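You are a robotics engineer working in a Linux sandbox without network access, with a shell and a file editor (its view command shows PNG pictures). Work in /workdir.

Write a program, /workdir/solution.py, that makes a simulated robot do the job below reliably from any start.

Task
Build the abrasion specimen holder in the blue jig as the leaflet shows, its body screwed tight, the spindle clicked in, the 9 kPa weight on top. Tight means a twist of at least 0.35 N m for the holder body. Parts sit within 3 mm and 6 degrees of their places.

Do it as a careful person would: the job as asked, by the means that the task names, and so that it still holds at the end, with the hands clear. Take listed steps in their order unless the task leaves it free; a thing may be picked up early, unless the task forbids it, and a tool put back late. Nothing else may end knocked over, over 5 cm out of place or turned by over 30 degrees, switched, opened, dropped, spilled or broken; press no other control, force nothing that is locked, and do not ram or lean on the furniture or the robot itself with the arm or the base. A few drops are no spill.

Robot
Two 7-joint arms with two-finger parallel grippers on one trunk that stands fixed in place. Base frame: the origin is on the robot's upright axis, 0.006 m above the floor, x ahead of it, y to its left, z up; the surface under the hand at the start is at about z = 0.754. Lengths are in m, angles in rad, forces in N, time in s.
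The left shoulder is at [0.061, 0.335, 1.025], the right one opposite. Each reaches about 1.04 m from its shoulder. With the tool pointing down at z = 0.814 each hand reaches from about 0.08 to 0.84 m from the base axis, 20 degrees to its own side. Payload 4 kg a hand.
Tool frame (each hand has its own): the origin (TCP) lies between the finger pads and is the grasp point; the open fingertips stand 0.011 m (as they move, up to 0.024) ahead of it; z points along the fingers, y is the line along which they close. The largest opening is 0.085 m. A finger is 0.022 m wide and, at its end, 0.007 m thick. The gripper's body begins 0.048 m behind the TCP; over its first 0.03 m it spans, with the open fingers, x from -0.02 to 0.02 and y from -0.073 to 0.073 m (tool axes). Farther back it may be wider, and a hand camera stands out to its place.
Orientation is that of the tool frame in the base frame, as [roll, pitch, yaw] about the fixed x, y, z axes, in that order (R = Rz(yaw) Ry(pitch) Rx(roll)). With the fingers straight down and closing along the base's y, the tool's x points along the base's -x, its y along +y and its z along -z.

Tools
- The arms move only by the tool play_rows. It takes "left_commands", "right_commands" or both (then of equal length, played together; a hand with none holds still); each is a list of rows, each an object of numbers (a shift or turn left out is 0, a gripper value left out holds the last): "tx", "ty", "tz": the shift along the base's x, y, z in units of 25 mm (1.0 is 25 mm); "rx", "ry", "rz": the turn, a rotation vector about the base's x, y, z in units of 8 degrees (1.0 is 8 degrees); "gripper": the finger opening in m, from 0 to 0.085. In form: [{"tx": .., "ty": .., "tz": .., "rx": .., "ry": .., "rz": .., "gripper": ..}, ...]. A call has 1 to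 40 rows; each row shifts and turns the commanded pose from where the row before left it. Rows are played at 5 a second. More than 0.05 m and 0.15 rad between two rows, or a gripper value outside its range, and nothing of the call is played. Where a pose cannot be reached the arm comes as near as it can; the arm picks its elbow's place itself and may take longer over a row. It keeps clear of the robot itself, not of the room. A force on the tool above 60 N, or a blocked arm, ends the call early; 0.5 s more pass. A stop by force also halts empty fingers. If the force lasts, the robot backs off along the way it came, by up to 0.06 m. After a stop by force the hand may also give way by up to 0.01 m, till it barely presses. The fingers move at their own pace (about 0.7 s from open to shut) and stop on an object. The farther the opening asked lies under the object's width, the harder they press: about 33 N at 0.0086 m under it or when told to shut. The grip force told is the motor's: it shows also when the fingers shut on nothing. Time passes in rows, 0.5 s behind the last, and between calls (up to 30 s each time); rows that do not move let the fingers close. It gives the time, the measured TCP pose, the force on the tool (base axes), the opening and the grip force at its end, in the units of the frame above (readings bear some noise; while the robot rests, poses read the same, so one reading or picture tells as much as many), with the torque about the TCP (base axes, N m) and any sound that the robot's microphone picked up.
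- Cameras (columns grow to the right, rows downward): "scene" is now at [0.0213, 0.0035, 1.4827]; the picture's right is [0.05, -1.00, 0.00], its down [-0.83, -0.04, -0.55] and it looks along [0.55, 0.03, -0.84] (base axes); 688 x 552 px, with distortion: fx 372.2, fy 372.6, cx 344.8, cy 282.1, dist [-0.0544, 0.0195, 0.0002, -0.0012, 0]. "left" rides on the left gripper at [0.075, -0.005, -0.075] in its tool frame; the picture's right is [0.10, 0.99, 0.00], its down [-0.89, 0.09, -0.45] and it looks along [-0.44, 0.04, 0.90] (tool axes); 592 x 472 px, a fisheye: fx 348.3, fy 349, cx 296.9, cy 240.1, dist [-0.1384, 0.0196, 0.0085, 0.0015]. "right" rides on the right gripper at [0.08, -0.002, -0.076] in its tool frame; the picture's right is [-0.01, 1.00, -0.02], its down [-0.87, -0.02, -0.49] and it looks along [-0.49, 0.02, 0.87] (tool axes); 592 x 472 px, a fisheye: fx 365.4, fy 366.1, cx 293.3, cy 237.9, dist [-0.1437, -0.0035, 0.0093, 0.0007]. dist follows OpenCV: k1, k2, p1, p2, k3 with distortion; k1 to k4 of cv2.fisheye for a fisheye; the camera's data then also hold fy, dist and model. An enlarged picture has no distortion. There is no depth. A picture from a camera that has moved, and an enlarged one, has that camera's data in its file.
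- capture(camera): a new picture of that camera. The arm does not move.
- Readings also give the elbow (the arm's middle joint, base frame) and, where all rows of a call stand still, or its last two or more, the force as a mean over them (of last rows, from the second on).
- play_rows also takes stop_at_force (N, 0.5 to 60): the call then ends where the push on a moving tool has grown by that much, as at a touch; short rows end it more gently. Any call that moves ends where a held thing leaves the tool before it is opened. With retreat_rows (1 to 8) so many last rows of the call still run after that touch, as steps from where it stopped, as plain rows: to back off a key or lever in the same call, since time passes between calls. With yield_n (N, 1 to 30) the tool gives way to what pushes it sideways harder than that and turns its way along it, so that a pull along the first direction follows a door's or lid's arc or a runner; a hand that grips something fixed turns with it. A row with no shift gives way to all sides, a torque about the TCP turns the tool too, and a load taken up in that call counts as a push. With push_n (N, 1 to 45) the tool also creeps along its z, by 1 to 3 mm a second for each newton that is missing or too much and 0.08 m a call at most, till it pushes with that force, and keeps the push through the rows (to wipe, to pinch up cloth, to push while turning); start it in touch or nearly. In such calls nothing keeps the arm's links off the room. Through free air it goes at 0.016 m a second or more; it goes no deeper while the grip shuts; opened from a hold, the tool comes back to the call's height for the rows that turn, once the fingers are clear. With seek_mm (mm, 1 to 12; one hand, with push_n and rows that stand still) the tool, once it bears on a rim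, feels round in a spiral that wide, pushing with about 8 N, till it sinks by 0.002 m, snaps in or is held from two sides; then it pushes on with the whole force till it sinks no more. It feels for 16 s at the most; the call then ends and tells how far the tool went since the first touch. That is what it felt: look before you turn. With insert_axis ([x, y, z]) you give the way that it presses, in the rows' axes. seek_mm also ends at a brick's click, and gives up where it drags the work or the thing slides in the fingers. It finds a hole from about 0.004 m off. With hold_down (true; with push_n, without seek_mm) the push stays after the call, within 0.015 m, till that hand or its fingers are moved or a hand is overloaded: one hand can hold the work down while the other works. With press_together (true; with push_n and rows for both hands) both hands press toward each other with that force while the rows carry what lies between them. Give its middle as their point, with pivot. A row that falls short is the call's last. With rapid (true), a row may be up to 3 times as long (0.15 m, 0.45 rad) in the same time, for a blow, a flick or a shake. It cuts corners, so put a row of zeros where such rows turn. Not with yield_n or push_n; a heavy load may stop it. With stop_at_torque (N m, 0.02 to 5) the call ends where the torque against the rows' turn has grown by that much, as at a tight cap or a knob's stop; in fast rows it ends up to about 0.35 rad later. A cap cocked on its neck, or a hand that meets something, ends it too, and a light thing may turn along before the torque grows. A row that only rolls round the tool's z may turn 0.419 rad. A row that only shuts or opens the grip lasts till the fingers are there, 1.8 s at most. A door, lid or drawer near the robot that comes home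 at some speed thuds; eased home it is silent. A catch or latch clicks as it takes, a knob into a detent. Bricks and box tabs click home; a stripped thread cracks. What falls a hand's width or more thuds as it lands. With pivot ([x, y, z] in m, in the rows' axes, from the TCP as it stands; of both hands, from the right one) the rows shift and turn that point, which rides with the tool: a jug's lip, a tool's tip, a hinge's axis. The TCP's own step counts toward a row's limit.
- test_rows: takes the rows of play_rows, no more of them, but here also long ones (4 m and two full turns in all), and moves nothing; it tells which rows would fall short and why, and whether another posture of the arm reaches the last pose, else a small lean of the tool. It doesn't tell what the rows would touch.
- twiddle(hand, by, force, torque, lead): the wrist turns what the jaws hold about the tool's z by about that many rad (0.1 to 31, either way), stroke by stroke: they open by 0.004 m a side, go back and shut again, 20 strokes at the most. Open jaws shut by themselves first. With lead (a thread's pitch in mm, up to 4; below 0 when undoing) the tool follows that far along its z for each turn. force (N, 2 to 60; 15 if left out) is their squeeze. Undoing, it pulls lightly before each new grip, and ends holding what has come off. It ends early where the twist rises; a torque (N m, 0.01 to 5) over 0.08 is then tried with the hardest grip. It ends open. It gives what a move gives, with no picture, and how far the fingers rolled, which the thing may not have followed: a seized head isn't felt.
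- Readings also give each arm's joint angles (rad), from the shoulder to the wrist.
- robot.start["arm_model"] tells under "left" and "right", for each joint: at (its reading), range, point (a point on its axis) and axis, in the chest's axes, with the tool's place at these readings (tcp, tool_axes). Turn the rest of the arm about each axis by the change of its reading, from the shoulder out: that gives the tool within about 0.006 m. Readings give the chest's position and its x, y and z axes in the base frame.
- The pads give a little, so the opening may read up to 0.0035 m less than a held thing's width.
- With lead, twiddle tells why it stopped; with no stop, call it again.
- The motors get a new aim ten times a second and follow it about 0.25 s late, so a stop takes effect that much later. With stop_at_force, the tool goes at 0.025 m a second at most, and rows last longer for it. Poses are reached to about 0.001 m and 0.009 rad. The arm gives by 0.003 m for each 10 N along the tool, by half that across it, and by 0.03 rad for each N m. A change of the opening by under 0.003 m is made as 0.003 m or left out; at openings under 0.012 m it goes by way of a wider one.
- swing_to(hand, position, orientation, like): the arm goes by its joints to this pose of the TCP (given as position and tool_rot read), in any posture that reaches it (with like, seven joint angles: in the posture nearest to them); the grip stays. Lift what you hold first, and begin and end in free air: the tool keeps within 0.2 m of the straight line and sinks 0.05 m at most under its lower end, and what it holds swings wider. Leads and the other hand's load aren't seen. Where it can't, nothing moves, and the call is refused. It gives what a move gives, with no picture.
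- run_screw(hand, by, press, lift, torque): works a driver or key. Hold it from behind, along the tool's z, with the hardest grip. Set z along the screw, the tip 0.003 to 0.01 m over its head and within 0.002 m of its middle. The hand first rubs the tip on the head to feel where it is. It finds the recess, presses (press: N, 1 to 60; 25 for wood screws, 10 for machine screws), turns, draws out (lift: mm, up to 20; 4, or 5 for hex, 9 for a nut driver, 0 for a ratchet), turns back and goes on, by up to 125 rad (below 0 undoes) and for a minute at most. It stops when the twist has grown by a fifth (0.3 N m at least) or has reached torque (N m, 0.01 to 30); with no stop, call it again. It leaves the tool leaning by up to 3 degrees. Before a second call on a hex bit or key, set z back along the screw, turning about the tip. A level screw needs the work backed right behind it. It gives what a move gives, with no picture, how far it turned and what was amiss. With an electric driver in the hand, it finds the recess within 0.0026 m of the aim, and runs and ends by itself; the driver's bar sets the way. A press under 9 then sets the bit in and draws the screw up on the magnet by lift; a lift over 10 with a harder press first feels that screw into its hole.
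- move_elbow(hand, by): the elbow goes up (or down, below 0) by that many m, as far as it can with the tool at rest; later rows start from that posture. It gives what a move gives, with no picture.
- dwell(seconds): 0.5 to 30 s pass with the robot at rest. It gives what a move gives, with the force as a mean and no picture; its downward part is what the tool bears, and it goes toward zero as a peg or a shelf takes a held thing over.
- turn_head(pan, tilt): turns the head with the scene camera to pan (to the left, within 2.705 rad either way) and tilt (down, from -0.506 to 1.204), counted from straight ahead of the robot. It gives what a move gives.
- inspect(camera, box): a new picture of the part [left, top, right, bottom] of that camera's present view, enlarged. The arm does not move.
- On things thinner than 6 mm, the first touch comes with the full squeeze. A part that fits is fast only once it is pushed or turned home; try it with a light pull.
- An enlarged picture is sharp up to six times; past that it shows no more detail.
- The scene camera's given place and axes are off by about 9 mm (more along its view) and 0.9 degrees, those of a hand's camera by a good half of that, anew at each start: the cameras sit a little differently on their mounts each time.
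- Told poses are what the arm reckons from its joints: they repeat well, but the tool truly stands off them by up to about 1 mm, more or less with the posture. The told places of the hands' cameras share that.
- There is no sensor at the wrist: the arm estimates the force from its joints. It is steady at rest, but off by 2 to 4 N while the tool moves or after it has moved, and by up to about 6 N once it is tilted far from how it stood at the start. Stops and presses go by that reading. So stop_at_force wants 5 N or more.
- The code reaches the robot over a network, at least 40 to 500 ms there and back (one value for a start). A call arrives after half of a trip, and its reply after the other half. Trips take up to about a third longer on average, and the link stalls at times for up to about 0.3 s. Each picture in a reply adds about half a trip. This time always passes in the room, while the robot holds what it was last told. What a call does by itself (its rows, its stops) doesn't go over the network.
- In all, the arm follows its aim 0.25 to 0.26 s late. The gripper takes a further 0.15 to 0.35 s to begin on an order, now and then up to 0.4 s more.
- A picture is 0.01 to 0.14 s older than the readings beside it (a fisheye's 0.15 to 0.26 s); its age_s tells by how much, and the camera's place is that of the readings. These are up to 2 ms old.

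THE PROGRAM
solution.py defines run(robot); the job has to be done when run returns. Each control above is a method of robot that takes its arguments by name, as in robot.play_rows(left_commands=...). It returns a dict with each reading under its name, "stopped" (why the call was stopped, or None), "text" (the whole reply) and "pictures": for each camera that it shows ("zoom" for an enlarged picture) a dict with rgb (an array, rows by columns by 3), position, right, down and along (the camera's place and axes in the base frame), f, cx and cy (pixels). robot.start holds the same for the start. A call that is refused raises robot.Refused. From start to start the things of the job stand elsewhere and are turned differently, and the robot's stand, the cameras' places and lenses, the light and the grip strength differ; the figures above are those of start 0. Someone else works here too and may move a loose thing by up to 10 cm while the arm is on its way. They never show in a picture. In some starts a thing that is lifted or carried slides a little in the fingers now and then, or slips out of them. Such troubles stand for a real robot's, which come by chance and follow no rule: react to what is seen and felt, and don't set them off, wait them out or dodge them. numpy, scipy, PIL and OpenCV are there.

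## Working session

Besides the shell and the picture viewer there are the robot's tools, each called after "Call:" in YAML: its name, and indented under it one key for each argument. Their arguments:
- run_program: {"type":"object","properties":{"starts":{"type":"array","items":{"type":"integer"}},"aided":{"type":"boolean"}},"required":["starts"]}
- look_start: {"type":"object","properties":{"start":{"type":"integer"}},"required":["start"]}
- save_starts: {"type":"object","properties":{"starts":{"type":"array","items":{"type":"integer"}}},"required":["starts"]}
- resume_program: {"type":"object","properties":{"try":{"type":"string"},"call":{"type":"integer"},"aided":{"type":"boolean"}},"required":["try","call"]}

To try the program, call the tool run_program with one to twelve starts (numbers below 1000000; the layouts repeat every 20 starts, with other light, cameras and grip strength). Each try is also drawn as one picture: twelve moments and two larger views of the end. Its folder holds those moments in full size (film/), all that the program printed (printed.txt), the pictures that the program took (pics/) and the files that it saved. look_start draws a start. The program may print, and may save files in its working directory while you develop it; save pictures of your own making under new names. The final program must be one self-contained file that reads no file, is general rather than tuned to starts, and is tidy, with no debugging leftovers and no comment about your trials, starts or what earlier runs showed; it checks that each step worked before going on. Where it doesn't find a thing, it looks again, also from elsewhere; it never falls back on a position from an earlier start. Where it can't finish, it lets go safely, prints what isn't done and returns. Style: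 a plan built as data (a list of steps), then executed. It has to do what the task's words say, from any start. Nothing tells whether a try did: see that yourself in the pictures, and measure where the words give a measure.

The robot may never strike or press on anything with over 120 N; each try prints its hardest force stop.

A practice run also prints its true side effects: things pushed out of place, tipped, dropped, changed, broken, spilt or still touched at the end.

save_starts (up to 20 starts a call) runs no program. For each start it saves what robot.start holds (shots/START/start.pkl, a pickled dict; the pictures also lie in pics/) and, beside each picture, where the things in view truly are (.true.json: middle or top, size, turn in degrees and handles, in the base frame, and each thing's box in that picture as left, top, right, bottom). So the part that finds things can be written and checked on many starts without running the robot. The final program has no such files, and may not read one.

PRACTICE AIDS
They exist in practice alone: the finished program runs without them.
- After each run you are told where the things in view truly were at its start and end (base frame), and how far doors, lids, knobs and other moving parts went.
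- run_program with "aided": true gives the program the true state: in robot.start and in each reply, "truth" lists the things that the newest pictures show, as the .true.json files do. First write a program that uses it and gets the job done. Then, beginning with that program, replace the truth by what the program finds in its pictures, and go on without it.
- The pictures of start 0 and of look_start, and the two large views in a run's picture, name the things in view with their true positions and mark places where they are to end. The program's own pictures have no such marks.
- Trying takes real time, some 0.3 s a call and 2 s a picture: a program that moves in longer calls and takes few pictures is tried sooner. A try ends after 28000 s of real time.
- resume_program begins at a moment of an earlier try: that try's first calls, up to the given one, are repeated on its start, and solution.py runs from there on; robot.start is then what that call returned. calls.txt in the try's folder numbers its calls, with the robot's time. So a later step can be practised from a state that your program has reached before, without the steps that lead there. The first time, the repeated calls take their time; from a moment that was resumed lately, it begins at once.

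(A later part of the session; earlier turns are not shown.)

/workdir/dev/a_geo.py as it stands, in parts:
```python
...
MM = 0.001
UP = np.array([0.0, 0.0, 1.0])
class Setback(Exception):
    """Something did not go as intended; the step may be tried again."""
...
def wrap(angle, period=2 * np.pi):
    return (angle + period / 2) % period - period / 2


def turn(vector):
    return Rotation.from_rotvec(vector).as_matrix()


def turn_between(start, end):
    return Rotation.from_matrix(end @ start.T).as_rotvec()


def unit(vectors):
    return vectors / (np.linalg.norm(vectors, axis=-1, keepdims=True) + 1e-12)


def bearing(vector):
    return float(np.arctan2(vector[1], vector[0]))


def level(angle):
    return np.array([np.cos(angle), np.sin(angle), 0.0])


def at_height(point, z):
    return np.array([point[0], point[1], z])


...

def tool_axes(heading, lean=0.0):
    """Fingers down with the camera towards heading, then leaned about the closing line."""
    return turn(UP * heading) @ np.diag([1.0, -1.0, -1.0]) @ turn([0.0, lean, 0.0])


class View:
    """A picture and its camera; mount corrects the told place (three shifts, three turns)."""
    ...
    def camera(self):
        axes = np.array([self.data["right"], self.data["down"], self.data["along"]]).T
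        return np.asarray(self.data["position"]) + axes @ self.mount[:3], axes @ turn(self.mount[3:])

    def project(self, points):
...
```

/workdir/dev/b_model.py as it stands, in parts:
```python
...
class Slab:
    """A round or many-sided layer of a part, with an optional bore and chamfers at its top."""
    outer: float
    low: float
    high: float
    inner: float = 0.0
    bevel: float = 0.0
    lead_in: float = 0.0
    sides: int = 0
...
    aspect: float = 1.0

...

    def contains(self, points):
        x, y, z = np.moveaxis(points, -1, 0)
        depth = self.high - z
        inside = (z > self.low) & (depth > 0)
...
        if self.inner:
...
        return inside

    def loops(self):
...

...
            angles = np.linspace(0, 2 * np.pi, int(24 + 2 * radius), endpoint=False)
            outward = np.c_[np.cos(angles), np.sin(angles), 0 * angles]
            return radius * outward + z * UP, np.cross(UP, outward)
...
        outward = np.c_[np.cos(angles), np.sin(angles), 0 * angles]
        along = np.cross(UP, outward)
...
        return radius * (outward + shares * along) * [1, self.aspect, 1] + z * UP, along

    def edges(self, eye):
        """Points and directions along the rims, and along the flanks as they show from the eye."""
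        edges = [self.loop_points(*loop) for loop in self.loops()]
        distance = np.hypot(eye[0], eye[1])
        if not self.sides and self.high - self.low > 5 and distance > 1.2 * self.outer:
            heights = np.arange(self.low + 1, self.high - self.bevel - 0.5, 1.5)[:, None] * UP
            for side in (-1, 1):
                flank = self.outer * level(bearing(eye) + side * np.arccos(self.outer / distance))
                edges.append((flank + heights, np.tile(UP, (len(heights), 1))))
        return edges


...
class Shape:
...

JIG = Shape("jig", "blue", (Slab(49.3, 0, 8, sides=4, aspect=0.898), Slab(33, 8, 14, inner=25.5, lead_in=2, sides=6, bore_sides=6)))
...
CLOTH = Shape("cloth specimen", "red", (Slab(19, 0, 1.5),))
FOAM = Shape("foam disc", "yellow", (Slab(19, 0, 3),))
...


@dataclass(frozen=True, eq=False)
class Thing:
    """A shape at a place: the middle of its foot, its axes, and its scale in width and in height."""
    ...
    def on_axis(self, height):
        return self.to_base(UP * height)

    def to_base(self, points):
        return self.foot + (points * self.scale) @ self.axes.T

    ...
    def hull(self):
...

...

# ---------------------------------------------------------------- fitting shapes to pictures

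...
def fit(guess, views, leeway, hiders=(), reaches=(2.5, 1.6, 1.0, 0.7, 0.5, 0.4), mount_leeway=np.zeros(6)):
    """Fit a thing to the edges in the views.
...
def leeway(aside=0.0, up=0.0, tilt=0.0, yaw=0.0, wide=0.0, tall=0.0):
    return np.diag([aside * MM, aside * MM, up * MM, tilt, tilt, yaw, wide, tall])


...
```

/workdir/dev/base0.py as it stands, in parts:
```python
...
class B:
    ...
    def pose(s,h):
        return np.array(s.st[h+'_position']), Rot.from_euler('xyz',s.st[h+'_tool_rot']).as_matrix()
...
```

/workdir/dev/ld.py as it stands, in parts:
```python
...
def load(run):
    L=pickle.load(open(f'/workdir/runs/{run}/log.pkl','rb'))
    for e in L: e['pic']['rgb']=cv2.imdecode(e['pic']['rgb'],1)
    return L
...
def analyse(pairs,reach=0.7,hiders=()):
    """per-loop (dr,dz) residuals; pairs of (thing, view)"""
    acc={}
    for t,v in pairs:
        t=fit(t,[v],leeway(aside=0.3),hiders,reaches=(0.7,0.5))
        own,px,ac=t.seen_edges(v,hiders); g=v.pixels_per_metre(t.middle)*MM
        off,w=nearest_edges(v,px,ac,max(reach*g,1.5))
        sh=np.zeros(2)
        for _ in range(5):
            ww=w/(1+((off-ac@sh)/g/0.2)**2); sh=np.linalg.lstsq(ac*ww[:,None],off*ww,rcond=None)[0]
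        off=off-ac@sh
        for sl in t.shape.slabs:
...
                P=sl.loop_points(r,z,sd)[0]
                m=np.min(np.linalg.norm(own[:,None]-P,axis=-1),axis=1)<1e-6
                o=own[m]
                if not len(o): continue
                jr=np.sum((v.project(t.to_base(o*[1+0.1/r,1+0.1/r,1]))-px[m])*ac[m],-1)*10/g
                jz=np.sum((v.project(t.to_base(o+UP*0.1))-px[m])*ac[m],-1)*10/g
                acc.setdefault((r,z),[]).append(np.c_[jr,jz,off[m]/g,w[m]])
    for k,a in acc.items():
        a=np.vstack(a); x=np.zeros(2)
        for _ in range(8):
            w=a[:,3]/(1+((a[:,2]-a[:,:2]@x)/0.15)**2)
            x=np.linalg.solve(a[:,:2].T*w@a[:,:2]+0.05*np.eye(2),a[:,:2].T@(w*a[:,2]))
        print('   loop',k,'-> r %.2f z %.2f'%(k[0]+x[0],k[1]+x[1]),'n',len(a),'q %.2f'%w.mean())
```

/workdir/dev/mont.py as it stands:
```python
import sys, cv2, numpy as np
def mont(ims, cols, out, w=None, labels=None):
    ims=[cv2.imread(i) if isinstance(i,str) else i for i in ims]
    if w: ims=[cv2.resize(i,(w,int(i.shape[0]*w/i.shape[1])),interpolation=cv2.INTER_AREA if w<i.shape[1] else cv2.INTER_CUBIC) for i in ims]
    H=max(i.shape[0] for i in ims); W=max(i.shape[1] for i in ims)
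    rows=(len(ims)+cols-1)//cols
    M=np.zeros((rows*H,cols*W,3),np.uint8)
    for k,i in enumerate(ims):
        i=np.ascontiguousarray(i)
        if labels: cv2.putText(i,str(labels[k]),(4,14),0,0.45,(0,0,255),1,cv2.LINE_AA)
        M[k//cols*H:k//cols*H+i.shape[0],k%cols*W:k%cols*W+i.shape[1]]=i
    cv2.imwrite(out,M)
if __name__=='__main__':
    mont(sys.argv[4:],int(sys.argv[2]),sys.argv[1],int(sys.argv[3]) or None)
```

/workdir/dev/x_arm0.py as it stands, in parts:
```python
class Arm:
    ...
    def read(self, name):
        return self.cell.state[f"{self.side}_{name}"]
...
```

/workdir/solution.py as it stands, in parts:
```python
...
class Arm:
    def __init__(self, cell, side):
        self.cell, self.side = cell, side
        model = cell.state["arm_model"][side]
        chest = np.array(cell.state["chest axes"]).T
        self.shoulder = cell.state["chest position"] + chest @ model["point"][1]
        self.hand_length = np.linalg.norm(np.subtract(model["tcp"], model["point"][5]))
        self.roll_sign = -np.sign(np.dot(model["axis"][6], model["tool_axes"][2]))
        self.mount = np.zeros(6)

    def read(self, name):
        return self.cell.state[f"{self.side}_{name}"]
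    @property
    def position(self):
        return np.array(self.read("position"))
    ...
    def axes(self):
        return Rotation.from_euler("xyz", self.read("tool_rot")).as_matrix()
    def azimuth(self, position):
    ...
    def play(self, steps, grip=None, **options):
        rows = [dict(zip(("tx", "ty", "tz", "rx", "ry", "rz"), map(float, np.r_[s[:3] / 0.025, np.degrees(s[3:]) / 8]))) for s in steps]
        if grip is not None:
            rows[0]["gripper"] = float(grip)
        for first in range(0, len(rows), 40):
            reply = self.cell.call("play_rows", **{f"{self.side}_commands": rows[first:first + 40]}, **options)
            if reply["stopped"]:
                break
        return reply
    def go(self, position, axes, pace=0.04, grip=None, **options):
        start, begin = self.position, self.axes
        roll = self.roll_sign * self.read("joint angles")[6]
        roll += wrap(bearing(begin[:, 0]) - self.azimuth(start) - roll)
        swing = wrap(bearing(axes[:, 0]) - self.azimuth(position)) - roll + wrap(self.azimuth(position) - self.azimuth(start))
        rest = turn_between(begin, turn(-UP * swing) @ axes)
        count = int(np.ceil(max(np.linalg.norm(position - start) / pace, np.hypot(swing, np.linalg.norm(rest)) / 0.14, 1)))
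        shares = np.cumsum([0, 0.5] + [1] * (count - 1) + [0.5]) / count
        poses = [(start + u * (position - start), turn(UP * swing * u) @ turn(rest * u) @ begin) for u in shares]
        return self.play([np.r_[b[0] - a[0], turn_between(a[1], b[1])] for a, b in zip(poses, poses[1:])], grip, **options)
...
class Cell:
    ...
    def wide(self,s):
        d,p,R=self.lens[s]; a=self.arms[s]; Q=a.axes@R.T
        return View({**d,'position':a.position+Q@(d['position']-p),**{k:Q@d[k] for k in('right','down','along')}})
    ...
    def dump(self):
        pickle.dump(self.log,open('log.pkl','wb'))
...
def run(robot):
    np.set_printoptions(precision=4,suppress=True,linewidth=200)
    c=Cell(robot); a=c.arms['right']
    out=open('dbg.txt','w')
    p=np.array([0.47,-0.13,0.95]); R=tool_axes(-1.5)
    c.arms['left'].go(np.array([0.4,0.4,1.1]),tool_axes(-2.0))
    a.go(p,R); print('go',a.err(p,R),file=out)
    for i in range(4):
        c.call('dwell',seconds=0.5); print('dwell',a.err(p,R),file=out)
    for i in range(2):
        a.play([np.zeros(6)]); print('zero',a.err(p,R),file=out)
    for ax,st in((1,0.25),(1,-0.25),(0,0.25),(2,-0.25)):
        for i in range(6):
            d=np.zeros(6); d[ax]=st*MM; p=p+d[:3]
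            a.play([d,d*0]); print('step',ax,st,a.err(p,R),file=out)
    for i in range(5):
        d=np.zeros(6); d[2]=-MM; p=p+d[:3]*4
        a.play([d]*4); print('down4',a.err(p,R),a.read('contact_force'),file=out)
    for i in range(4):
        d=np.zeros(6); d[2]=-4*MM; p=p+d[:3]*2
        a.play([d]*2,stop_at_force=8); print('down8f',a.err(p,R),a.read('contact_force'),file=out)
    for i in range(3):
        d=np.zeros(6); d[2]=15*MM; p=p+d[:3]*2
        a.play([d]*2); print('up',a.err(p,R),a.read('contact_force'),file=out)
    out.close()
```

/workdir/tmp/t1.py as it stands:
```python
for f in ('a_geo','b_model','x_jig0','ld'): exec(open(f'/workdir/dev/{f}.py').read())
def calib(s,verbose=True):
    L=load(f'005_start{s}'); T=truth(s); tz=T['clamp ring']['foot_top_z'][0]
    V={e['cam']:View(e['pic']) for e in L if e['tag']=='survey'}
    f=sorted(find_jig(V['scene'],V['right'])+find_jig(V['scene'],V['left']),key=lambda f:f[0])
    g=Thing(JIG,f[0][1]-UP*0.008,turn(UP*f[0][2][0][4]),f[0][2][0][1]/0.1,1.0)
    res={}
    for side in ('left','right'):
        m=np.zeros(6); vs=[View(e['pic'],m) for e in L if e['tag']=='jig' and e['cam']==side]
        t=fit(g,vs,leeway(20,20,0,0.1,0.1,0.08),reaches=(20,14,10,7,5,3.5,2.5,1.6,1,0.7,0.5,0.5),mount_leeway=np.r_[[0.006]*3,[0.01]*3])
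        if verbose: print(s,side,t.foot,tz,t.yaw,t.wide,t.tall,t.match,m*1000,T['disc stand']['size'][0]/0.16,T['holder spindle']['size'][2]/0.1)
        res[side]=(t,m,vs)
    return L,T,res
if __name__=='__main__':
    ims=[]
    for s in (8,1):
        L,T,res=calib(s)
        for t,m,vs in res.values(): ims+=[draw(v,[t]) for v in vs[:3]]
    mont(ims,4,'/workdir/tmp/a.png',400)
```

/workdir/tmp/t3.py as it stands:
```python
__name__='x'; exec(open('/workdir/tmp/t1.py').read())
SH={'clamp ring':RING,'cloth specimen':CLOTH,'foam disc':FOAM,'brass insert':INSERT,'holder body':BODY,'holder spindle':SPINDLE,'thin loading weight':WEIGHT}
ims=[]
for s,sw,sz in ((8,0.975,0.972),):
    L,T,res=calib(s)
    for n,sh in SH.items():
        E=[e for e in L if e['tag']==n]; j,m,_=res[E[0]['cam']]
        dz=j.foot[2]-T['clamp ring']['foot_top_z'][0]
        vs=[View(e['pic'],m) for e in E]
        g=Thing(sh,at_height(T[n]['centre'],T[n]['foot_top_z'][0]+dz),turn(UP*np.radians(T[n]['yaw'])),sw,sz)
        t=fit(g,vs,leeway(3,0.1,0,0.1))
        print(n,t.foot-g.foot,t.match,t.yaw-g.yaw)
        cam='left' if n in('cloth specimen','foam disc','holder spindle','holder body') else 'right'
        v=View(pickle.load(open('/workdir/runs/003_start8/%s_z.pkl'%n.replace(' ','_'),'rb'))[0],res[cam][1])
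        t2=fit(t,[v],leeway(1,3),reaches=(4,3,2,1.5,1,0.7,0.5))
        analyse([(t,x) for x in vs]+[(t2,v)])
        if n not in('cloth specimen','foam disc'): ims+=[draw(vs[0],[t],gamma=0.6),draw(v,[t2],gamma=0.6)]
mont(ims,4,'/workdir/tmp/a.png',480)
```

View /workdir/tmp/a.png

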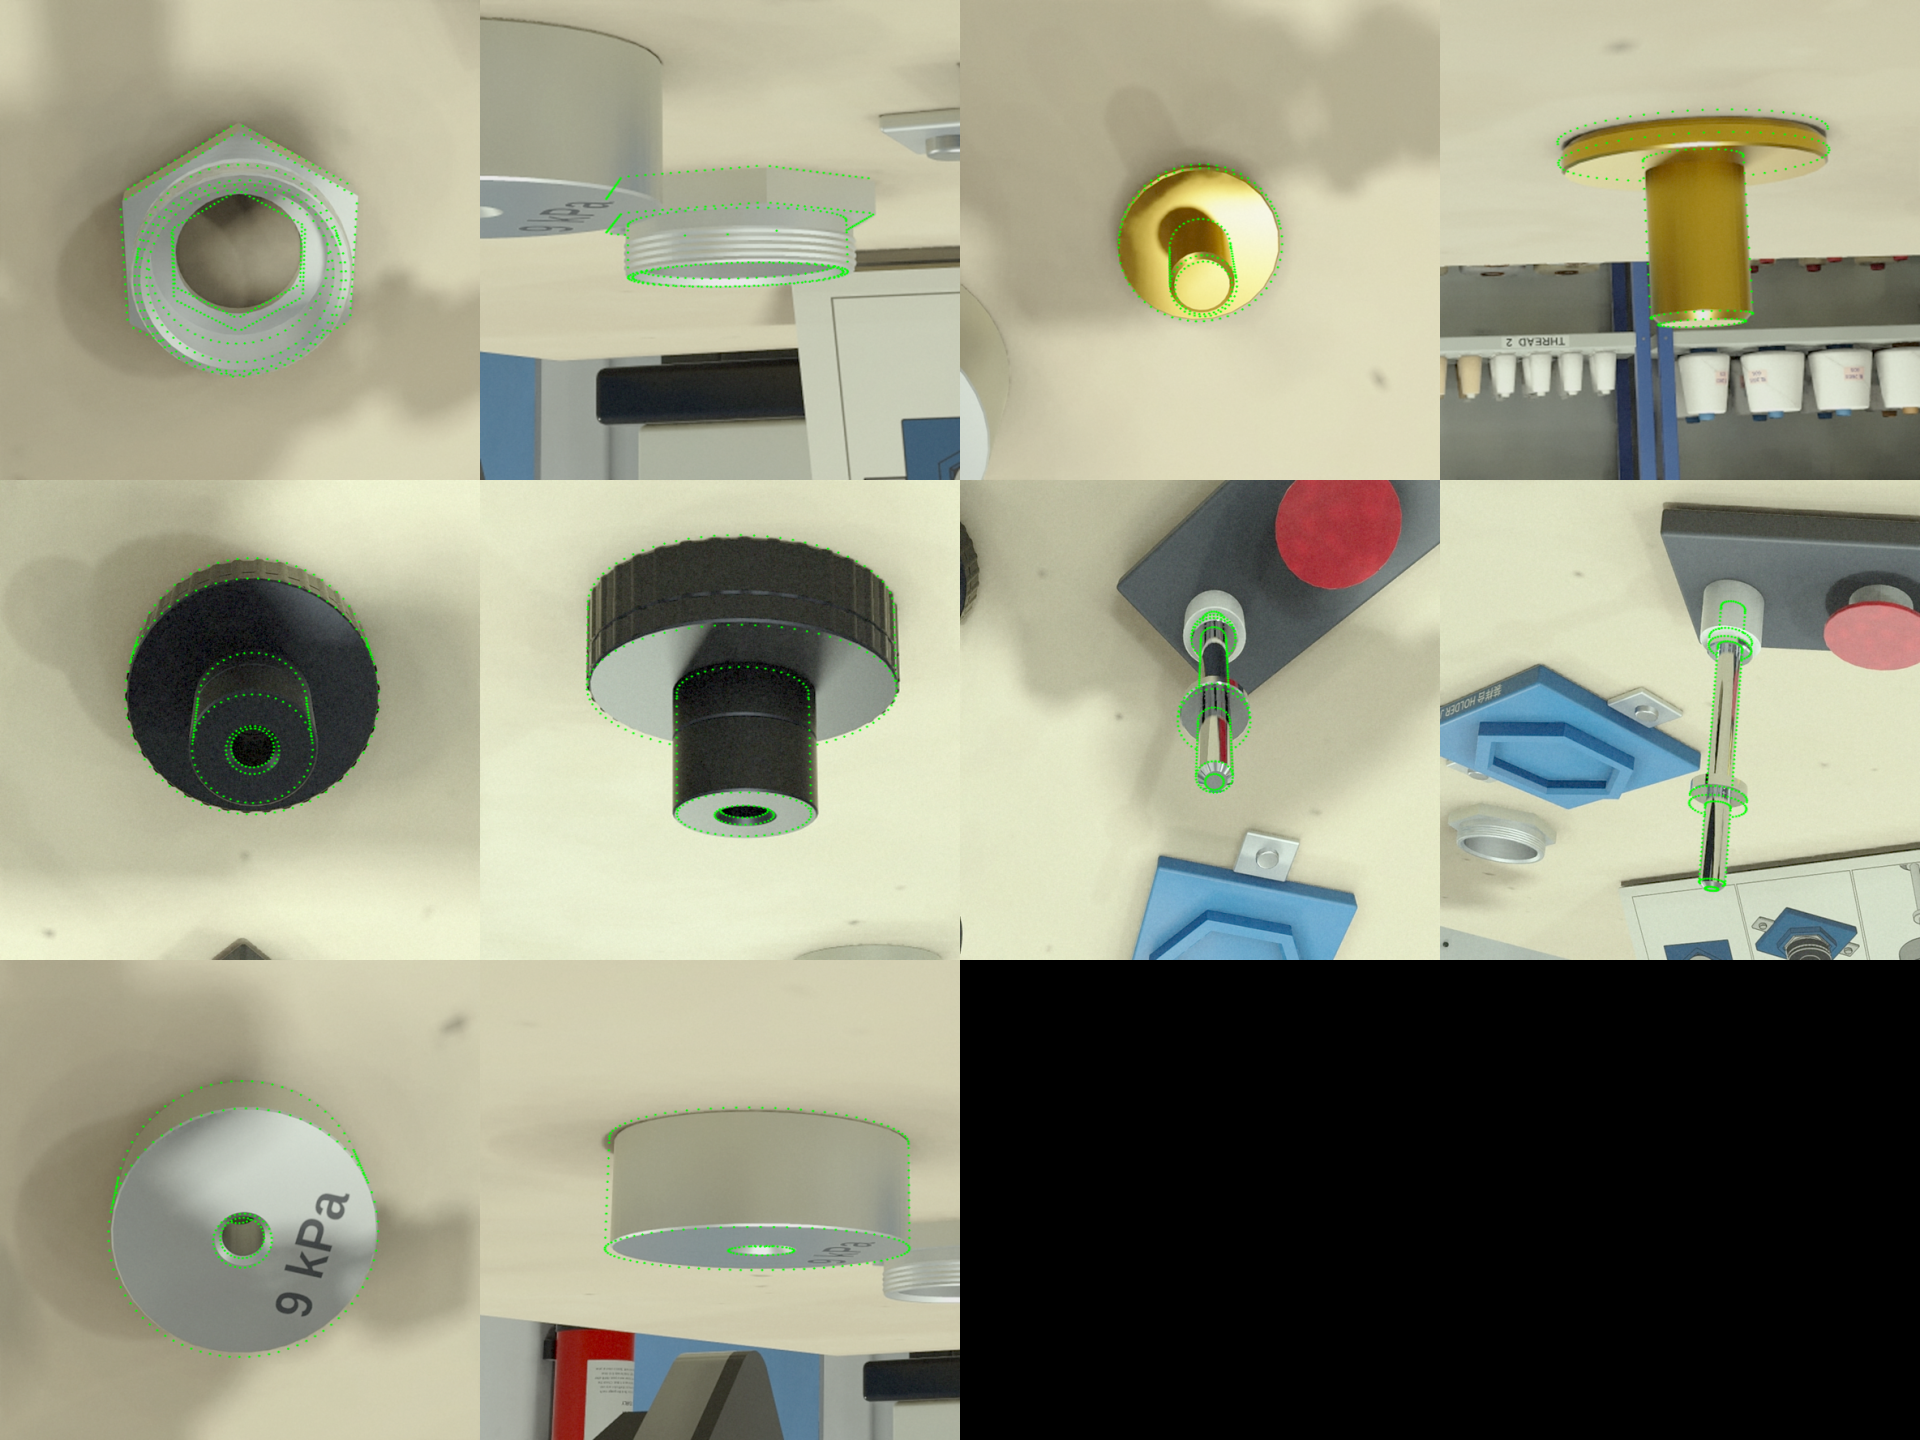

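```bash
cd /workdir; ls . dev tmp; python3 - <<'EOF'
import re
s=open('/workdir/dev/b_model.py').read()
a=s.index('RING = '); b=s.index('@dataclass(frozen=True, eq=False)')
s=s[:a]+'''RING = Shape("clamp ring", "grey", (Slab(25, 0, 7, inner=19.6, sides=6), Slab(19.6, 0, 1.5, inner=14.3),
                                    Slab(22.4, 7, 17.5, inner=19.6, lead_in=1.5)))
CLOTH = Shape("cloth specimen", "red", (Slab(19, 0, 1.5),))
FOAM = Shape("foam disc", "yellow", (Slab(19, 0, 3),))
INSERT = Shape("brass insert", "brass", (Slab(18.3, 0, 3), Slab(6.9, 3, 26, bevel=1)))
BODY = Shape("holder body", "black", (Slab(27.8, 0, 15), Slab(12.5, 15, 39, inner=4.3, lead_in=1.2)))
SPINDLE = Shape("spindle", "grey", (Slab(4, 0, 12), Slab(7, 12, 15), Slab(4, 15, 67), Slab(9, 67, 70),
                                    Slab(4, 70, 100, bevel=2)))
WEIGHT = Shape("9 kPa weight", "grey", (Slab(27.5, 0, 21, inner=4.5, lead_in=1.5),))


'''+s[b:]
s=s.replace("lead_in=2, sides=6)))","lead_in=2, sides=6, bore_sides=6)))")
a=s.index('    sides: int = 0'); b=s.index('    def edges(self, eye)')
s=s[:a]+'''    sides: int = 0
    bore_sides: int = 0
    aspect: float = 1.0

    def spread(self, x, y, sides):
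        if not sides:
            return np.hypot(x, y)
        angles = np.arange(sides // 2) * 2 * np.pi / sides
        return np.max([abs(x * np.cos(a) + y / self.aspect * np.sin(a)) for a in angles], axis=0)

    def contains(self, points):
        x, y, z = np.moveaxis(points, -1, 0)
        depth = self.high - z
        inside = (z > self.low) & (depth > 0)
        inside &= self.spread(x, y, self.sides) < self.outer - 0.15 - np.maximum(self.bevel - depth, 0)
        if self.inner:
            inside &= self.spread(x, y, self.bore_sides) > self.inner + 0.15 + np.maximum(self.lead_in - depth, 0)
        return inside

    def loops(self):
        outer = {(self.outer, self.low), (self.outer, self.high - self.bevel), (self.outer - self.bevel, self.high)}
        inner = {(self.inner, self.high - self.lead_in), (self.inner + self.lead_in, self.high)}
        has_rim = self.inner and self.sides == self.bore_sides
        return ([(*loop, self.sides) for loop in sorted(outer)]
                + [(*loop, self.bore_sides) for loop in sorted(inner) if has_rim])

    def loop_points(self, radius, z, sides):
        if not sides:
            angles = np.linspace(0, 2 * np.pi, int(24 + 2 * radius), endpoint=False)
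            outward = np.c_[np.cos(angles), np.sin(angles), 0 * angles]
            return radius * outward + z * UP, np.cross(UP, outward)
        angles = np.repeat(np.arange(sides), 16) * 2 * np.pi / sides
        outward = np.c_[np.cos(angles), np.sin(angles), 0 * angles]
        along = np.cross(UP, outward)
        shares = np.tile(np.linspace(-0.9, 0.9, 16), sides)[:, None] * np.tan(np.pi / sides)
        return radius * (outward + shares * along) * [1, self.aspect, 1] + z * UP, along

'''+s[b:]
s=s.replace("""        return self.to_base(np.vstack([s.loop_points(s.outer, z)[0] for s in self.shape.slabs for z in (s.low, s.high)]))""",
"""        return self.to_base(np.vstack([slab.loop_points(slab.outer, z, slab.sides)[0]
                                       for slab in self.shape.slabs for z in (slab.low, slab.high)]))""")
open('/workdir/dev/b_model.py','w').write(s)
s=open('/workdir/dev/ld.py').read()
s=s.replace("for r,z in sl.loops():","for r,z,sd in sl.loops():").replace("sl.loop_points(r,z)","sl.loop_points(r,z,sd)")
open('/workdir/dev/ld.py','w').write(s)
EOF
python3 tmp/t3.py
```

```text
.:
dev
pics
runs
shots
solution.py
start0
tmp

dev:
a_geo.py
b_model.py
base0.py
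ld.py
mont.py
x_arm0.py
x_jig0.py

tmp:
a.png
b.png
m0.png
m12.png
m18.png
m6.png
t1.py
t2.py
t3.py
8 left [ 0.4696 -0.126   0.7926] 0.792 1.410022256282848 0.9801699797836401 1.066223695995639 0.8034795755859705 [-3.665   1.8132  1.8836 -8.788   5.9681  0.9085] 0.975 0.97
8 right [ 0.4702 -0.1255  0.7879] 0.792 1.4081414665515164 0.9729723925204156 1.0353482489346177 0.817896926062609 [-3.0037 -2.5817 -1.7501  0.4986  3.6655  7.0221] 0.975 0.97
clamp ring [-0.0004 -0.0006 -0.0001] 0.6669554041715446 -0.011917851636231713
   loop (25, 0) -> r 24.89 z -0.08 n 128 q 0.74
   loop (25, 7.0) -> r 24.93 z 7.10 n 218 q 0.64
   loop (19.6, 0) -> r 19.72 z 0.25 n 10 q 0.63
   loop (19.6, 1.5) -> r 19.58 z 2.71 n 68 q 0.74
   loop (14.3, 1.5) -> r 14.07 z 2.76 n 104 q 0.90
   loop (22.4, 7) -> r 22.49 z 7.16 n 97 q 0.49
   loop (22.4, 17.5) -> r 22.64 z 17.37 n 204 q 0.58
   loop (19.6, 16.0) -> r 19.57 z 15.86 n 155 q 0.57
   loop (21.1, 17.5) -> r 21.05 z 17.35 n 198 q 0.59
cloth specimen [ 0.     -0.0005  0.    ] 0.9335390503299655 0.0002344274039116634
   loop (19, 0) -> r 19.02 z 0.08 n 98 q 0.89
   loop (19, 1.5) -> r 18.99 z 1.48 n 186 q 0.80
foam disc [-0.0002 -0.0008 -0.    ] 0.9018657810294899 0.000890193066849676
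   loop (19, 0) -> r 18.98 z 0.14 n 91 q 0.91
   loop (19, 3.0) -> r 18.98 z 2.92 n 186 q 0.83
brass insert [ 0.0001 -0.0002 -0.    ] 0.6722365941309434 -0.0003056047386400529
   loop (18.3, 0) -> r 18.29 z -0.25 n 89 q 0.62
   loop (18.3, 3.0) -> r 18.34 z 3.14 n 172 q 0.65
   loop (5.9, 26) -> r 5.92 z 25.65 n 105 q 0.41
   loop (6.9, 3) -> r 6.92 z 3.18 n 61 q 0.50
   loop (6.9, 25) -> r 6.63 z 24.97 n 96 q 0.30
holder body [-0.0003  0.0002 -0.    ] 0.7626470845315826 0.0009375770118091875
   loop (27.8, 0) -> r 27.72 z -0.06 n 105 q 0.59
   loop (27.8, 15.0) -> r 27.80 z 15.14 n 224 q 0.68
   loop (12.5, 15) -> r 12.67 z 15.03 n 74 q 0.65
   loop (12.5, 39.0) -> r 12.49 z 38.83 n 147 q 0.73
   loop (4.3, 37.8) -> r 4.31 z 37.74 n 81 q 0.84
   loop (5.5, 39) -> r 5.52 z 38.98 n 105 q 0.75
holder spindle [ 0.0003  0.     -0.    ] 0.511769707995534 6.149141605638064e-05
   loop (4, 0) -> r 3.65 z -0.82 n 42 q 0.22
   loop (7, 12) -> r 7.01 z 12.07 n 63 q 0.38
   loop (7, 15.0) -> r 7.15 z 15.03 n 92 q 0.53
   loop (4, 15) -> r 3.92 z 14.74 n 56 q 0.38
   loop (9, 67) -> r 8.81 z 66.84 n 68 q 0.50
   loop (9, 70.0) -> r 8.95 z 69.46 n 107 q 0.24
   loop (2, 100) -> r 2.33 z 100.01 n 84 q 0.36
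   loop (4, 70) -> r 3.94 z 70.22 n 56 q 0.30
   loop (4, 98) -> r 3.98 z 97.99 n 86 q 0.40
thin loading weight [-0.0006 -0.0001 -0.0001] 0.8028874513610241 0.0012526990865331378
   loop (27.5, 0) -> r 27.53 z 0.37 n 107 q 0.73
   loop (27.5, 21.0) -> r 27.34 z 20.98 n 237 q 0.66
   loop (4.5, 19.5) -> r 4.45 z 19.47 n 71 q 0.90
   loop (6.0, 21) -> r 5.97 z 20.99 n 108 q 0.90
```

```bash
cd /workdir; python3 - <<'EOF'
s=open('/workdir/dev/b_model.py').read()
s=s.replace("Slab(19.6, 0, 1.5, inner=14.3)","Slab(19.6, 0, 2.7, inner=14)").replace("Slab(22.4, 7, 17.5","Slab(22.5, 7, 17.5").replace("Slab(6.9, 3, 26, bevel=1)","Slab(6.5, 3, 26, bevel=1)")
s=s.replace("Slab(4, 15, 67), Slab(9, 67, 70)","Slab(4, 15, 66), Slab(9, 66, 69)").replace("Slab(4, 70, 100, bevel=2)","Slab(4, 69, 100, bevel=1.8)")
open('/workdir/dev/b_model.py','w').write(s)
EOF
python3 tmp/t3.py | grep -A10 -E "^(brass|holder spindle)" | grep -v -A8 "^XX" | head -24
cat > dev/d_arm.py <<'EOF'
# ---------------------------------------------------------------- the arms

OPEN = 0.085


def tip_lead(opening):
    """How far the fingertips stand ahead of the TCP; the fingers swing on 57 mm links."""
    return np.sqrt(0.05715**2 - (opening / 2 - 0.0052)**2) - 0.0327


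@dataclass(frozen=True, eq=False)
class Tool:
    """A hand at a pose."""
    position: np.ndarray
    axes: np.ndarray
    opening: float = OPEN

    def to_base(self, points):
        return self.position + points @ self.axes.T

    def to_own(self, points):
        return (points - self.position) @ self.axes

    def contains(self, points):
        x, y, z = np.moveaxis(self.to_own(points), -1, 0)
        outside, behind = abs(y) - self.opening / 2, tip_lead(self.opening) - z
        return (abs(x) < 0.012) & (behind > -0.0005) & (outside > -0.0003) & (outside < 0.013)

    def carrying(self, held):
        """A thing given in the tool's frame, in the base frame."""
        return replace(held, foot=self.to_base(held.foot), axes=self.axes @ held.axes)

    def holding(self, thing):
        """A thing given in the base frame, in the tool's frame."""
        return replace(thing, foot=self.to_own(thing.foot), axes=self.axes.T @ thing.axes)

    def raised(self, by):
        return replace(self, position=self.position + UP * by)


class Link:
    """The robot, with its newest readings."""

    def __init__(self, robot):
        self.robot = robot
        self.state = dict(robot.start)

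    def call(self, name, **arguments):
        try:
            reply = getattr(self.robot, name)(**arguments)
        except self.robot.Refused as refusal:
            raise Setback(f"{name} was refused: {refusal}") from None
        self.state.update(reply)
        return reply

    def enlarge(self, camera, wide, points):
        """An enlarged view of the points, given the camera's present wide view."""
        pixels = wide.project(points)
        low, high = np.maximum(pixels.min(axis=0), 0), np.minimum(pixels.max(axis=0), wide.rgb.shape[1::-1])
        if min(high - low) < 10:
            raise Setback("the place to look at is out of the camera's view")
        reply = self.call("inspect", camera=camera, box=[int(v) for v in (*low, *high)])
        return View(reply["pictures"]["zoom"], wide.mount, wide.tool)


class Arm:
    def __init__(self, link, side):
        self.link, self.side = link, side
        model = link.state["arm_model"][side]
        joints = np.array(model["point"])
        self.shoulder = link.state["chest position"] + joints[1] @ np.array(link.state["chest axes"])
        self.length = np.linalg.norm(joints[3] - joints[1]) + np.linalg.norm(joints[5] - joints[3])
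        self.hand_length = np.linalg.norm(model["tcp"] - joints[5])
        self.roll_sign = -np.sign(np.dot(model["axis"][6], model["tool_axes"][2]))
        self.mount = np.zeros(6)
        self.first_view = View(link.state["pictures"][side], self.mount, self.tool)
        self.aim = self.tool

    def read(self, name):
        return self.link.state[f"{self.side}_{name}"]

    @property
    def tool(self):
        axes = Rotation.from_euler("xyz", self.read("tool_rot")).as_matrix()
        return Tool(np.array(self.read("position")), axes, self.read("grip_width"))

    def wrist(self, tool):
        return tool.position - self.hand_length * tool.axes[:, 2] - self.shoulder

    def roll(self, tool):
        """The last joint's angle for this pose, with the elbow up."""
        along = tool.axes[:, 2]
        upright = turn(unit(np.cross(along, -UP)) * np.arccos(np.clip(-along[2], -1, 1))) @ tool.axes
        return wrap(bearing(upright[:, 0]) - bearing(self.wrist(tool)))

    def spare_reach(self, tool):
        return self.length - 0.008 - np.linalg.norm(self.wrist(tool))

    def play(self, steps, grip=None, **options):
        """Play steps (a shift in m and a turn in rad each) and return the last reply."""
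        names = ("tx", "ty", "tz", "rx", "ry", "rz")
        rows = [dict(zip(names, np.r_[step[:3] / 0.025, np.degrees(step[3:]) / 8].tolist())) for step in steps]
        if grip is not None:
            rows[0]["gripper"] = float(np.clip(grip, 0, OPEN))
        for first in range(0, len(rows), 40):
            reply = self.link.call("play_rows", **{f"{self.side}_commands": rows[first:first + 40]}, **options)
            if reply["stopped"]:
                break
        return reply

    def rest(self, rows=1, **options):
        return self.play([np.zeros(6)] * rows, **options)

    def grip(self, opening):
        self.rest(2, grip=opening)
        return self.tool.opening

    def go(self, goal, pace=0.04, **options):
        """Move straight to the goal, turning the way round that keeps the last joint within its range."""
        start = self.tool
        if (np.linalg.norm(start.position - self.aim.position) < 2 * MM
                and np.linalg.norm(turn_between(start.axes, self.aim.axes)) < 0.015):
            start = self.aim
        roll = self.roll_sign * self.read("joint angles")[6]
        roll += wrap(self.roll(start) - roll)
        swing = self.roll(goal) - roll + wrap(bearing(self.wrist(goal)) - bearing(self.wrist(start)))
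        tip = turn_between(start.axes @ turn(-UP * swing), goal.axes)
        way = goal.position - start.position
        count = int(np.ceil(max(np.linalg.norm(way) / pace, (abs(swing) + np.linalg.norm(tip)) / 0.145, 1)))
        shares = np.cumsum([0, 0.5] + [1] * (count - 1) + [0.5]) / count
        axes = [turn(tip * share) @ start.axes @ turn(-UP * swing * share) for share in shares]
        steps = [np.r_[way * share, turn_between(a, b)] for share, a, b in zip(np.diff(shares), axes, axes[1:])]
        self.aim = goal
        return self.play(steps + [np.zeros(6)], **options)

    def settle(self, goal, point=np.zeros(3), within=0.35 * MM):
        """Work off the joints' dead band until a point of the tool (own frame) is where the goal has it."""
        for _ in range(10):
            tool = self.tool
            miss = goal.to_base(point) - tool.to_base(point)
            twist = turn_between(tool.axes, goal.axes)
            twist *= abs(twist) > 0.008
            if np.linalg.norm(miss * [1, 1, 0.6]) < within and not twist.any():
                return
            if np.linalg.norm(miss) > 8 * MM or np.linalg.norm(twist) > 0.1:
                raise Setback("the hand did not get to its place")
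            self.play([0.6 * np.r_[miss, twist], np.zeros(6)])
            within *= 1.07

    def look(self):
        reply = self.link.call("capture", camera=self.side)
        return View(reply["pictures"][self.side], self.mount, self.tool)

    def look_at(self, thing, margin):
        """An enlarged view of a thing and the margin round it."""
        first, tool = self.first_view, self.tool
        place = {name: tool.axes @ first.tool.axes.T @ first.data[name] for name in ("right", "down", "along")}
        place["position"] = tool.to_base(first.tool.to_own(first.data["position"]))
        around = margin * np.array([level(angle) for angle in np.arange(8) * np.pi / 4])
        points = (thing.hull()[:, None] + around).reshape(-1, 3)
        return self.link.enlarge(self.side, View({**first.data, **place}, self.mount, tool), points)


EOF
cat > dev/z_dbg.py <<'EOF'


# ======== dev logging
import pickle as _pk, atexit as _ae
np.set_printoptions(precision=4,suppress=True,linewidth=200)
_LOG=[]; _TXT=[]; _N=[0]; TRUTH={}
def dbg(*a):
    with open('dbg.txt','a') as f: print(f'[{_N[0]}]',*a,file=f)
_call=Link.call
def _logged(self,name,**k):
    r=_call(self,name,**k); _N[0]+=1
    for t in r.get('truth') or []: TRUTH[t['name']]=t
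    extra=[l for l in r['text'].split('\n') if l and not l.startswith(('t:','left_','right_','chest','head pan','taken')) and 'joints allow' not in l and 'has an f' not in l]
    if r['stopped'] or extra: dbg('t=%.0f'%self.state['t'],name,{a:b for a,b in k.items() if 'commands' not in a},'STOPPED:',r['stopped'],extra)
    for cam,p in r.get('pictures',{}).items():
        d=dict(p); d['rgb']=cv2.imencode('.png',p['rgb'])[1]
        with open('log.pks','ab') as f: _pk.dump(dict(n=_N[0],cam=k.get('camera'),kind=cam,pic=d,state={a:b for a,b in self.state.items() if a not in('pictures','arm_model','text')}),f)
    return r
Link.call=_logged
EOF
cat >> dev/ld.py <<'EOF'
def loads(run):
    L=[]
    with open(f'/workdir/runs/{run}/log.pks','rb') as f:
        while True:
            try: e=pickle.load(f)
            except EOFError: break
            if 'pic' in e: e['pic']['rgb']=cv2.imdecode(e['pic']['rgb'],1)
            L.append(e)
    return L
EOF
cat > dev/x_exp1.py <<'EOF'
def calibrate(a,g):
    az=bearing(g.foot-a.shoulder); sg=np.sign(a.shoulder[1]); vs=[]
    a.go(Tool(g.foot+UP*0.3-level(az)*0.1,tool_axes(az+sg*2.4)))
    for roll,h,side in [(2.4,0.2,0.08),(2.4,0.2,-0.08),(2.4,0.11,0),(0.9,0.14,0),(-0.9,0.14,0),(-2.4,0.2,0.06),(-2.4,0.11,0)]:
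        R=tool_axes(az+sg*roll); p=g.foot+UP*h+R[:,1]*side+R[:,0]*abs(side)*0.7
        a.go(Tool(p,R)); vs.append(a.look_at(g,0.025))
    t=fit(g,vs,leeway(20,20,0,0.1,0.1,0.06),reaches=(20,14,10,7,5,3.5,2.5,1.6,1,0.7,0.5,0.5),mount_leeway=np.r_[[0.004]*3,[0.008]*3])
    dbg(a.side,t.foot,t.yaw,t.wide,t.tall,t.match,a.mount*1000)
    floor=t.on_axis(8)
    a.go(Tool(floor+UP*(tip_lead(0.02)+0.014),R),grip=0.02)
    for i in range(2):
        a.go(Tool(floor+UP*(tip_lead(0.02)-0.014),R),pace=0.001,stop_at_force=6)
        z=a.tool.position[2]-tip_lead(0.02); dbg('touch',z,floor[2],a.read('contact_force'))
        a.rest(3,push_n=6); z=a.tool.position[2]-tip_lead(0.02); dbg('push',z,a.read('contact_force'))
        a.go(a.tool.raised(0.004))
    dz=z-floor[2]
    a.mount[:3]+=vs[-1].camera()[1].T@UP*dz
    a.go(a.tool.raised(0.15),grip=OPEN)
    return replace(t,foot=t.foot+UP*dz)
def guess(n,sh,j):
    t=TRUTH[n]
    return Thing(sh,at_height(t['centre'],t['foot_top_z'][0]),turn(UP*np.radians(t['yaw'])),j.wide,j.tall)
def measure(a,g,heading,h=0.09):
    R=tool_axes(heading); vs=[]
    a.go(Tool(at_height(a.tool.position,g.foot[2]+0.17),a.tool.axes)); a.go(Tool(g.foot+UP*0.17,R),grip=OPEN)
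    for off in (-0.11,0):
        a.go(Tool(g.foot+UP*(0.15 if off else h)+R[:,0]*off,R)); vs.append(a.look_at(g,0.012))
    t=fit(g,vs,leeway(3,2,0,0.1,0.01,0.05))
    dbg('measure',g.shape.name,(t.foot-g.foot)*1000,t.wide,t.tall,t.match)
    return t
def tr(n): t=TRUTH[n]; dbg('   truth',n,t['centre'],t['size'],t['yaw'],t['tilt'],t['foot_top_z'])
def pick(a,t,heading,tip,width,squeeze):
    goal=Tool(t.on_axis(tip)+UP*tip_lead(width),tool_axes(heading))
    a.go(goal.raised(0.03),grip=width+0.014); a.go(goal,pace=0.005,stop_at_force=8); a.settle(goal)
    dbg('grip',a.grip(width-squeeze),a.read('grasp_force'),'width',width,a.read('contact_force'))
    return inhand(a,a.tool.holding(t))
def inhand(a,held):
    g=a.tool.carrying(held); t=fit(g,[a.look_at(g,0.01)],leeway(1.5,1,0.02,0.03))
    held=a.tool.holding(t); dbg('inhand',held.foot*1000,held.axes[:,2],t.match,a.tool.opening,a.read('contact_force'))
    return held
def over(a,held,foot,heading):
    R=tool_axes(heading)
    return Tool(foot-R@held.foot,R)
EOF
cat dev/a_geo.py dev/b_model.py dev/x_jig0.py dev/d_arm.py dev/z_dbg.py dev/x_exp1.py > solution.py; cat >> solution.py <<'EOF'
def run(robot):
    link=Link(robot); A={s:Arm(link,s) for s in('left','right')}
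    for t in robot.start['truth']: TRUTH[t['name']]=t
    def home(a):
        p=np.array([0.36,np.sign(a.shoulder[1])*0.45,1.14]); a.go(Tool(p,tool_axes(bearing(p-[0.5,0,0]))))
    for a in A.values(): home(a)
    a=A['right']
    j=calibrate(a,Thing(JIG,np.array([0.472,-0.129,0.79]),turn(UP*1.4),0.98,0.97))
    j=replace(j,tall=0.972)
    dbg('CAL',list(a.mount),list(j.foot),j.yaw,j.wide)
    g=guess('clamp ring',RING,j); h=-1.5
    t=measure(a,g,h)
    held=pick(a,t,h,8.5,0.045*t.wide,0.01)
    a.go(a.tool.raised(0.06)); held=inhand(a,held)
    h2=h+wrap(j.yaw-a.tool.carrying(held).yaw,np.pi/3)
    goal=over(a,held,j.on_axis(8),h2)
    a.go(goal.raised(0.05)); a.go(goal.raised(0.009),pace=0.02); a.settle(goal.raised(0.009),held.foot)
    a.go(goal.raised(-0.004),pace=0.001,stop_at_force=6); dbg('ring seat',(a.tool.position-goal.position)*1000,a.read('contact_force'))
    a.grip(0.06); a.go(goal.raised(0.07)); g=replace(t,foot=j.on_axis(8),axes=j.axes)
    ring=fit(g,[a.look_at(g,0.012)],leeway(2,0.3,0.01,0.05),[j]); dbg('ring',(ring.foot-g.foot)*1000,ring.tilt,ring.yaw-g.yaw,ring.match); tr('clamp ring')
    for n,sh in(('cloth specimen',CLOTH),('foam disc',FOAM)):
        g=guess(n,sh,j); h=np.radians(47)
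        t=measure(a,g,h)
        held=pick(a,t,h,-1.5,0.038*t.wide,0.002); tr(n)
        a.go(a.tool.raised(0.13),pace=0.02); held=inhand(a,held); tr(n)
        goal=over(a,held,ring.top+UP*0.003,h-0.8)
        a.go(goal.raised(0.12),pace=0.02); a.go(goal.raised(0.02),pace=0.02); held=inhand(a,held)
        goal=over(a,held,ring.top+UP*0.003,h-0.8)
        a.go(goal,pace=0.004); a.settle(goal,held.foot); inhand(a,held)
        a.grip(0.046); a.look_at(ring,0.012); a.go(goal.raised(0.07)); a.look_at(ring,0.012); tr(n)
EOF
```

```text
brass insert [ 0.     -0.0001 -0.    ] 0.5894135644709476 -0.0005014574975208408
   loop (18.3, 0) -> r 18.29 z -0.19 n 89 q 0.63
   loop (18.3, 3.0) -> r 18.33 z 3.20 n 173 q 0.56
   loop (5.5, 26) -> r 5.65 z 25.74 n 105 q 0.40
   loop (6.5, 3) -> r 6.62 z 3.54 n 61 q 0.37
   loop (6.5, 25) -> r 6.17 z 24.98 n 96 q 0.48
holder body [-0.0003  0.0002 -0.    ] 0.7626470845315826 0.0009375770118091875
   loop (27.8, 0) -> r 27.72 z -0.06 n 105 q 0.59
   loop (27.8, 15.0) -> r 27.80 z 15.14 n 224 q 0.68
   loop (12.5, 15) -> r 12.67 z 15.03 n 74 q 0.65
   loop (12.5, 39.0) -> r 12.49 z 38.83 n 147 q 0.73
--
holder spindle [ 0.0002  0.     -0.    ] 0.49389399786466165 -6.582152807155239e-05
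   loop (4, 0) -> r 3.58 z -0.70 n 42 q 0.20
   loop (7, 12) -> r 6.80 z 11.43 n 63 q 0.33
   loop (7, 15.0) -> r 7.11 z 15.34 n 92 q 0.58
   loop (4, 15) -> r 3.96 z 15.14 n 56 q 0.37
   loop (9, 66) -> r 8.92 z 65.38 n 68 q 0.46
   loop (9, 69.0) -> r 8.84 z 68.92 n 107 q 0.40
   loop (2.2, 100) -> r 2.40 z 99.59 n 84 q 0.38
   loop (4, 69) -> r 3.87 z 68.81 n 56 q 0.28
   loop (4, 98.2) -> r 3.96 z 98.13 n 86 q 0.43
thin loading weight [-0.0006 -0.0001 -0.0001] 0.8028874513610241 0.0012526990865331378
```

Call:
run_program:
  starts: [8]
  aided: true

```text
start 8: the program ran to its end; ended at 170 s after 115 calls; force stops 0; side effects: none; picture: runs/007_start8/film.png
truly, at the start (base frame, m): clamp ring middle [0.503, -0.249, 0.801], turned 51.0 degrees; cloth specimen middle [0.481, 0.074, 0.816], turned -133.0 degrees; foam disc middle [0.524, 0.12, 0.817], turned -133.0 degrees; brass insert middle [0.275, -0.328, 0.805], turned -91.0 degrees; thin loading weight middle [0.385, -0.227, 0.802], turned 133.0 degrees; holder body middle [0.34, 0.044, 0.811], turned 18.0 degrees; holder spindle middle [0.448, 0.038, 0.857], turned -133.0 degrees; disc stand middle [0.489, 0.082, 0.807], turned -133.0 degrees; lab bottle middle [0.438, -0.436, 0.866], turned 33.0 degrees; thick loading weight middle [0.355, -0.356, 0.807], turned -132.0 degrees; label middle [0.52, 0.395, 0.87], turned -99.0 degrees; label feeder middle [0.564, 0.388, 0.831], turned -99.0 degrees; leaflet middle [0.762, -0.114, 0.93], turned -109.0 degrees
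truly, at the end (base frame, m): clamp ring middle [0.47, -0.126, 0.81], turned 21.0 degrees; cloth specimen middle [0.51, 0.052, 0.801], turned -122.0 degrees; foam disc middle [0.471, -0.122, 0.816], turned 177.0 degrees; brass insert middle [0.275, -0.328, 0.805], turned -91.0 degrees; thin loading weight middle [0.385, -0.227, 0.802], turned 133.0 degrees; holder body middle [0.34, 0.044, 0.811], turned 18.0 degrees; holder spindle middle [0.448, 0.038, 0.857], turned -133.0 degrees; disc stand middle [0.489, 0.082, 0.807], turned -133.0 degrees; thick loading weight middle [0.355, -0.356, 0.807], turned -132.0 degrees; leaflet middle [0.762, -0.114, 0.93], turned -109.0 degrees; lab bottle middle [0.438, -0.436, 0.866], turned 33.0 degrees; label middle [0.52, 0.395, 0.87], turned -99.0 degrees; label feeder middle [0.564, 0.388, 0.831], turned -99.0 degrees; blue mailer right front ear middle [0.449, 0.618, 0.794], turned to -0.0 degrees (shut 90.0, open 0.0); blue mailer right inner wall middle [0.558, 0.582, 0.794], turned to 0.0 degrees (shut 90.0, open 0.0); blue mailer right wall top middle [0.544, 0.613, 0.794], turned to 0.0 degrees (shut 90.0, open 0.0)
truly, parts that move: blue mailer right front ear turns from 90 (shut) to 0 (open) degrees: -0 at the start, -0 to -0 on the way, -0 at the end; blue mailer right inner wall turns from 90 (shut) to 0 (open) degrees: 0 at the start, 0 to 0 on the way, 0 at the end; blue mailer right wall top turns from 90 (shut) to 0 (open) degrees: 0 at the start, 0 to 0 on the way, 0 at the end; blue mailer right outer wall turns from 90 (shut) to 0 (open) degrees: -0 at the start, -0 to -0 on the way, -0 at the end; blue mailer front wall turns from 90 (shut) to 0 (open) degrees: 0 at the start, 0 to 0 on the way, 0 at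 the end
```

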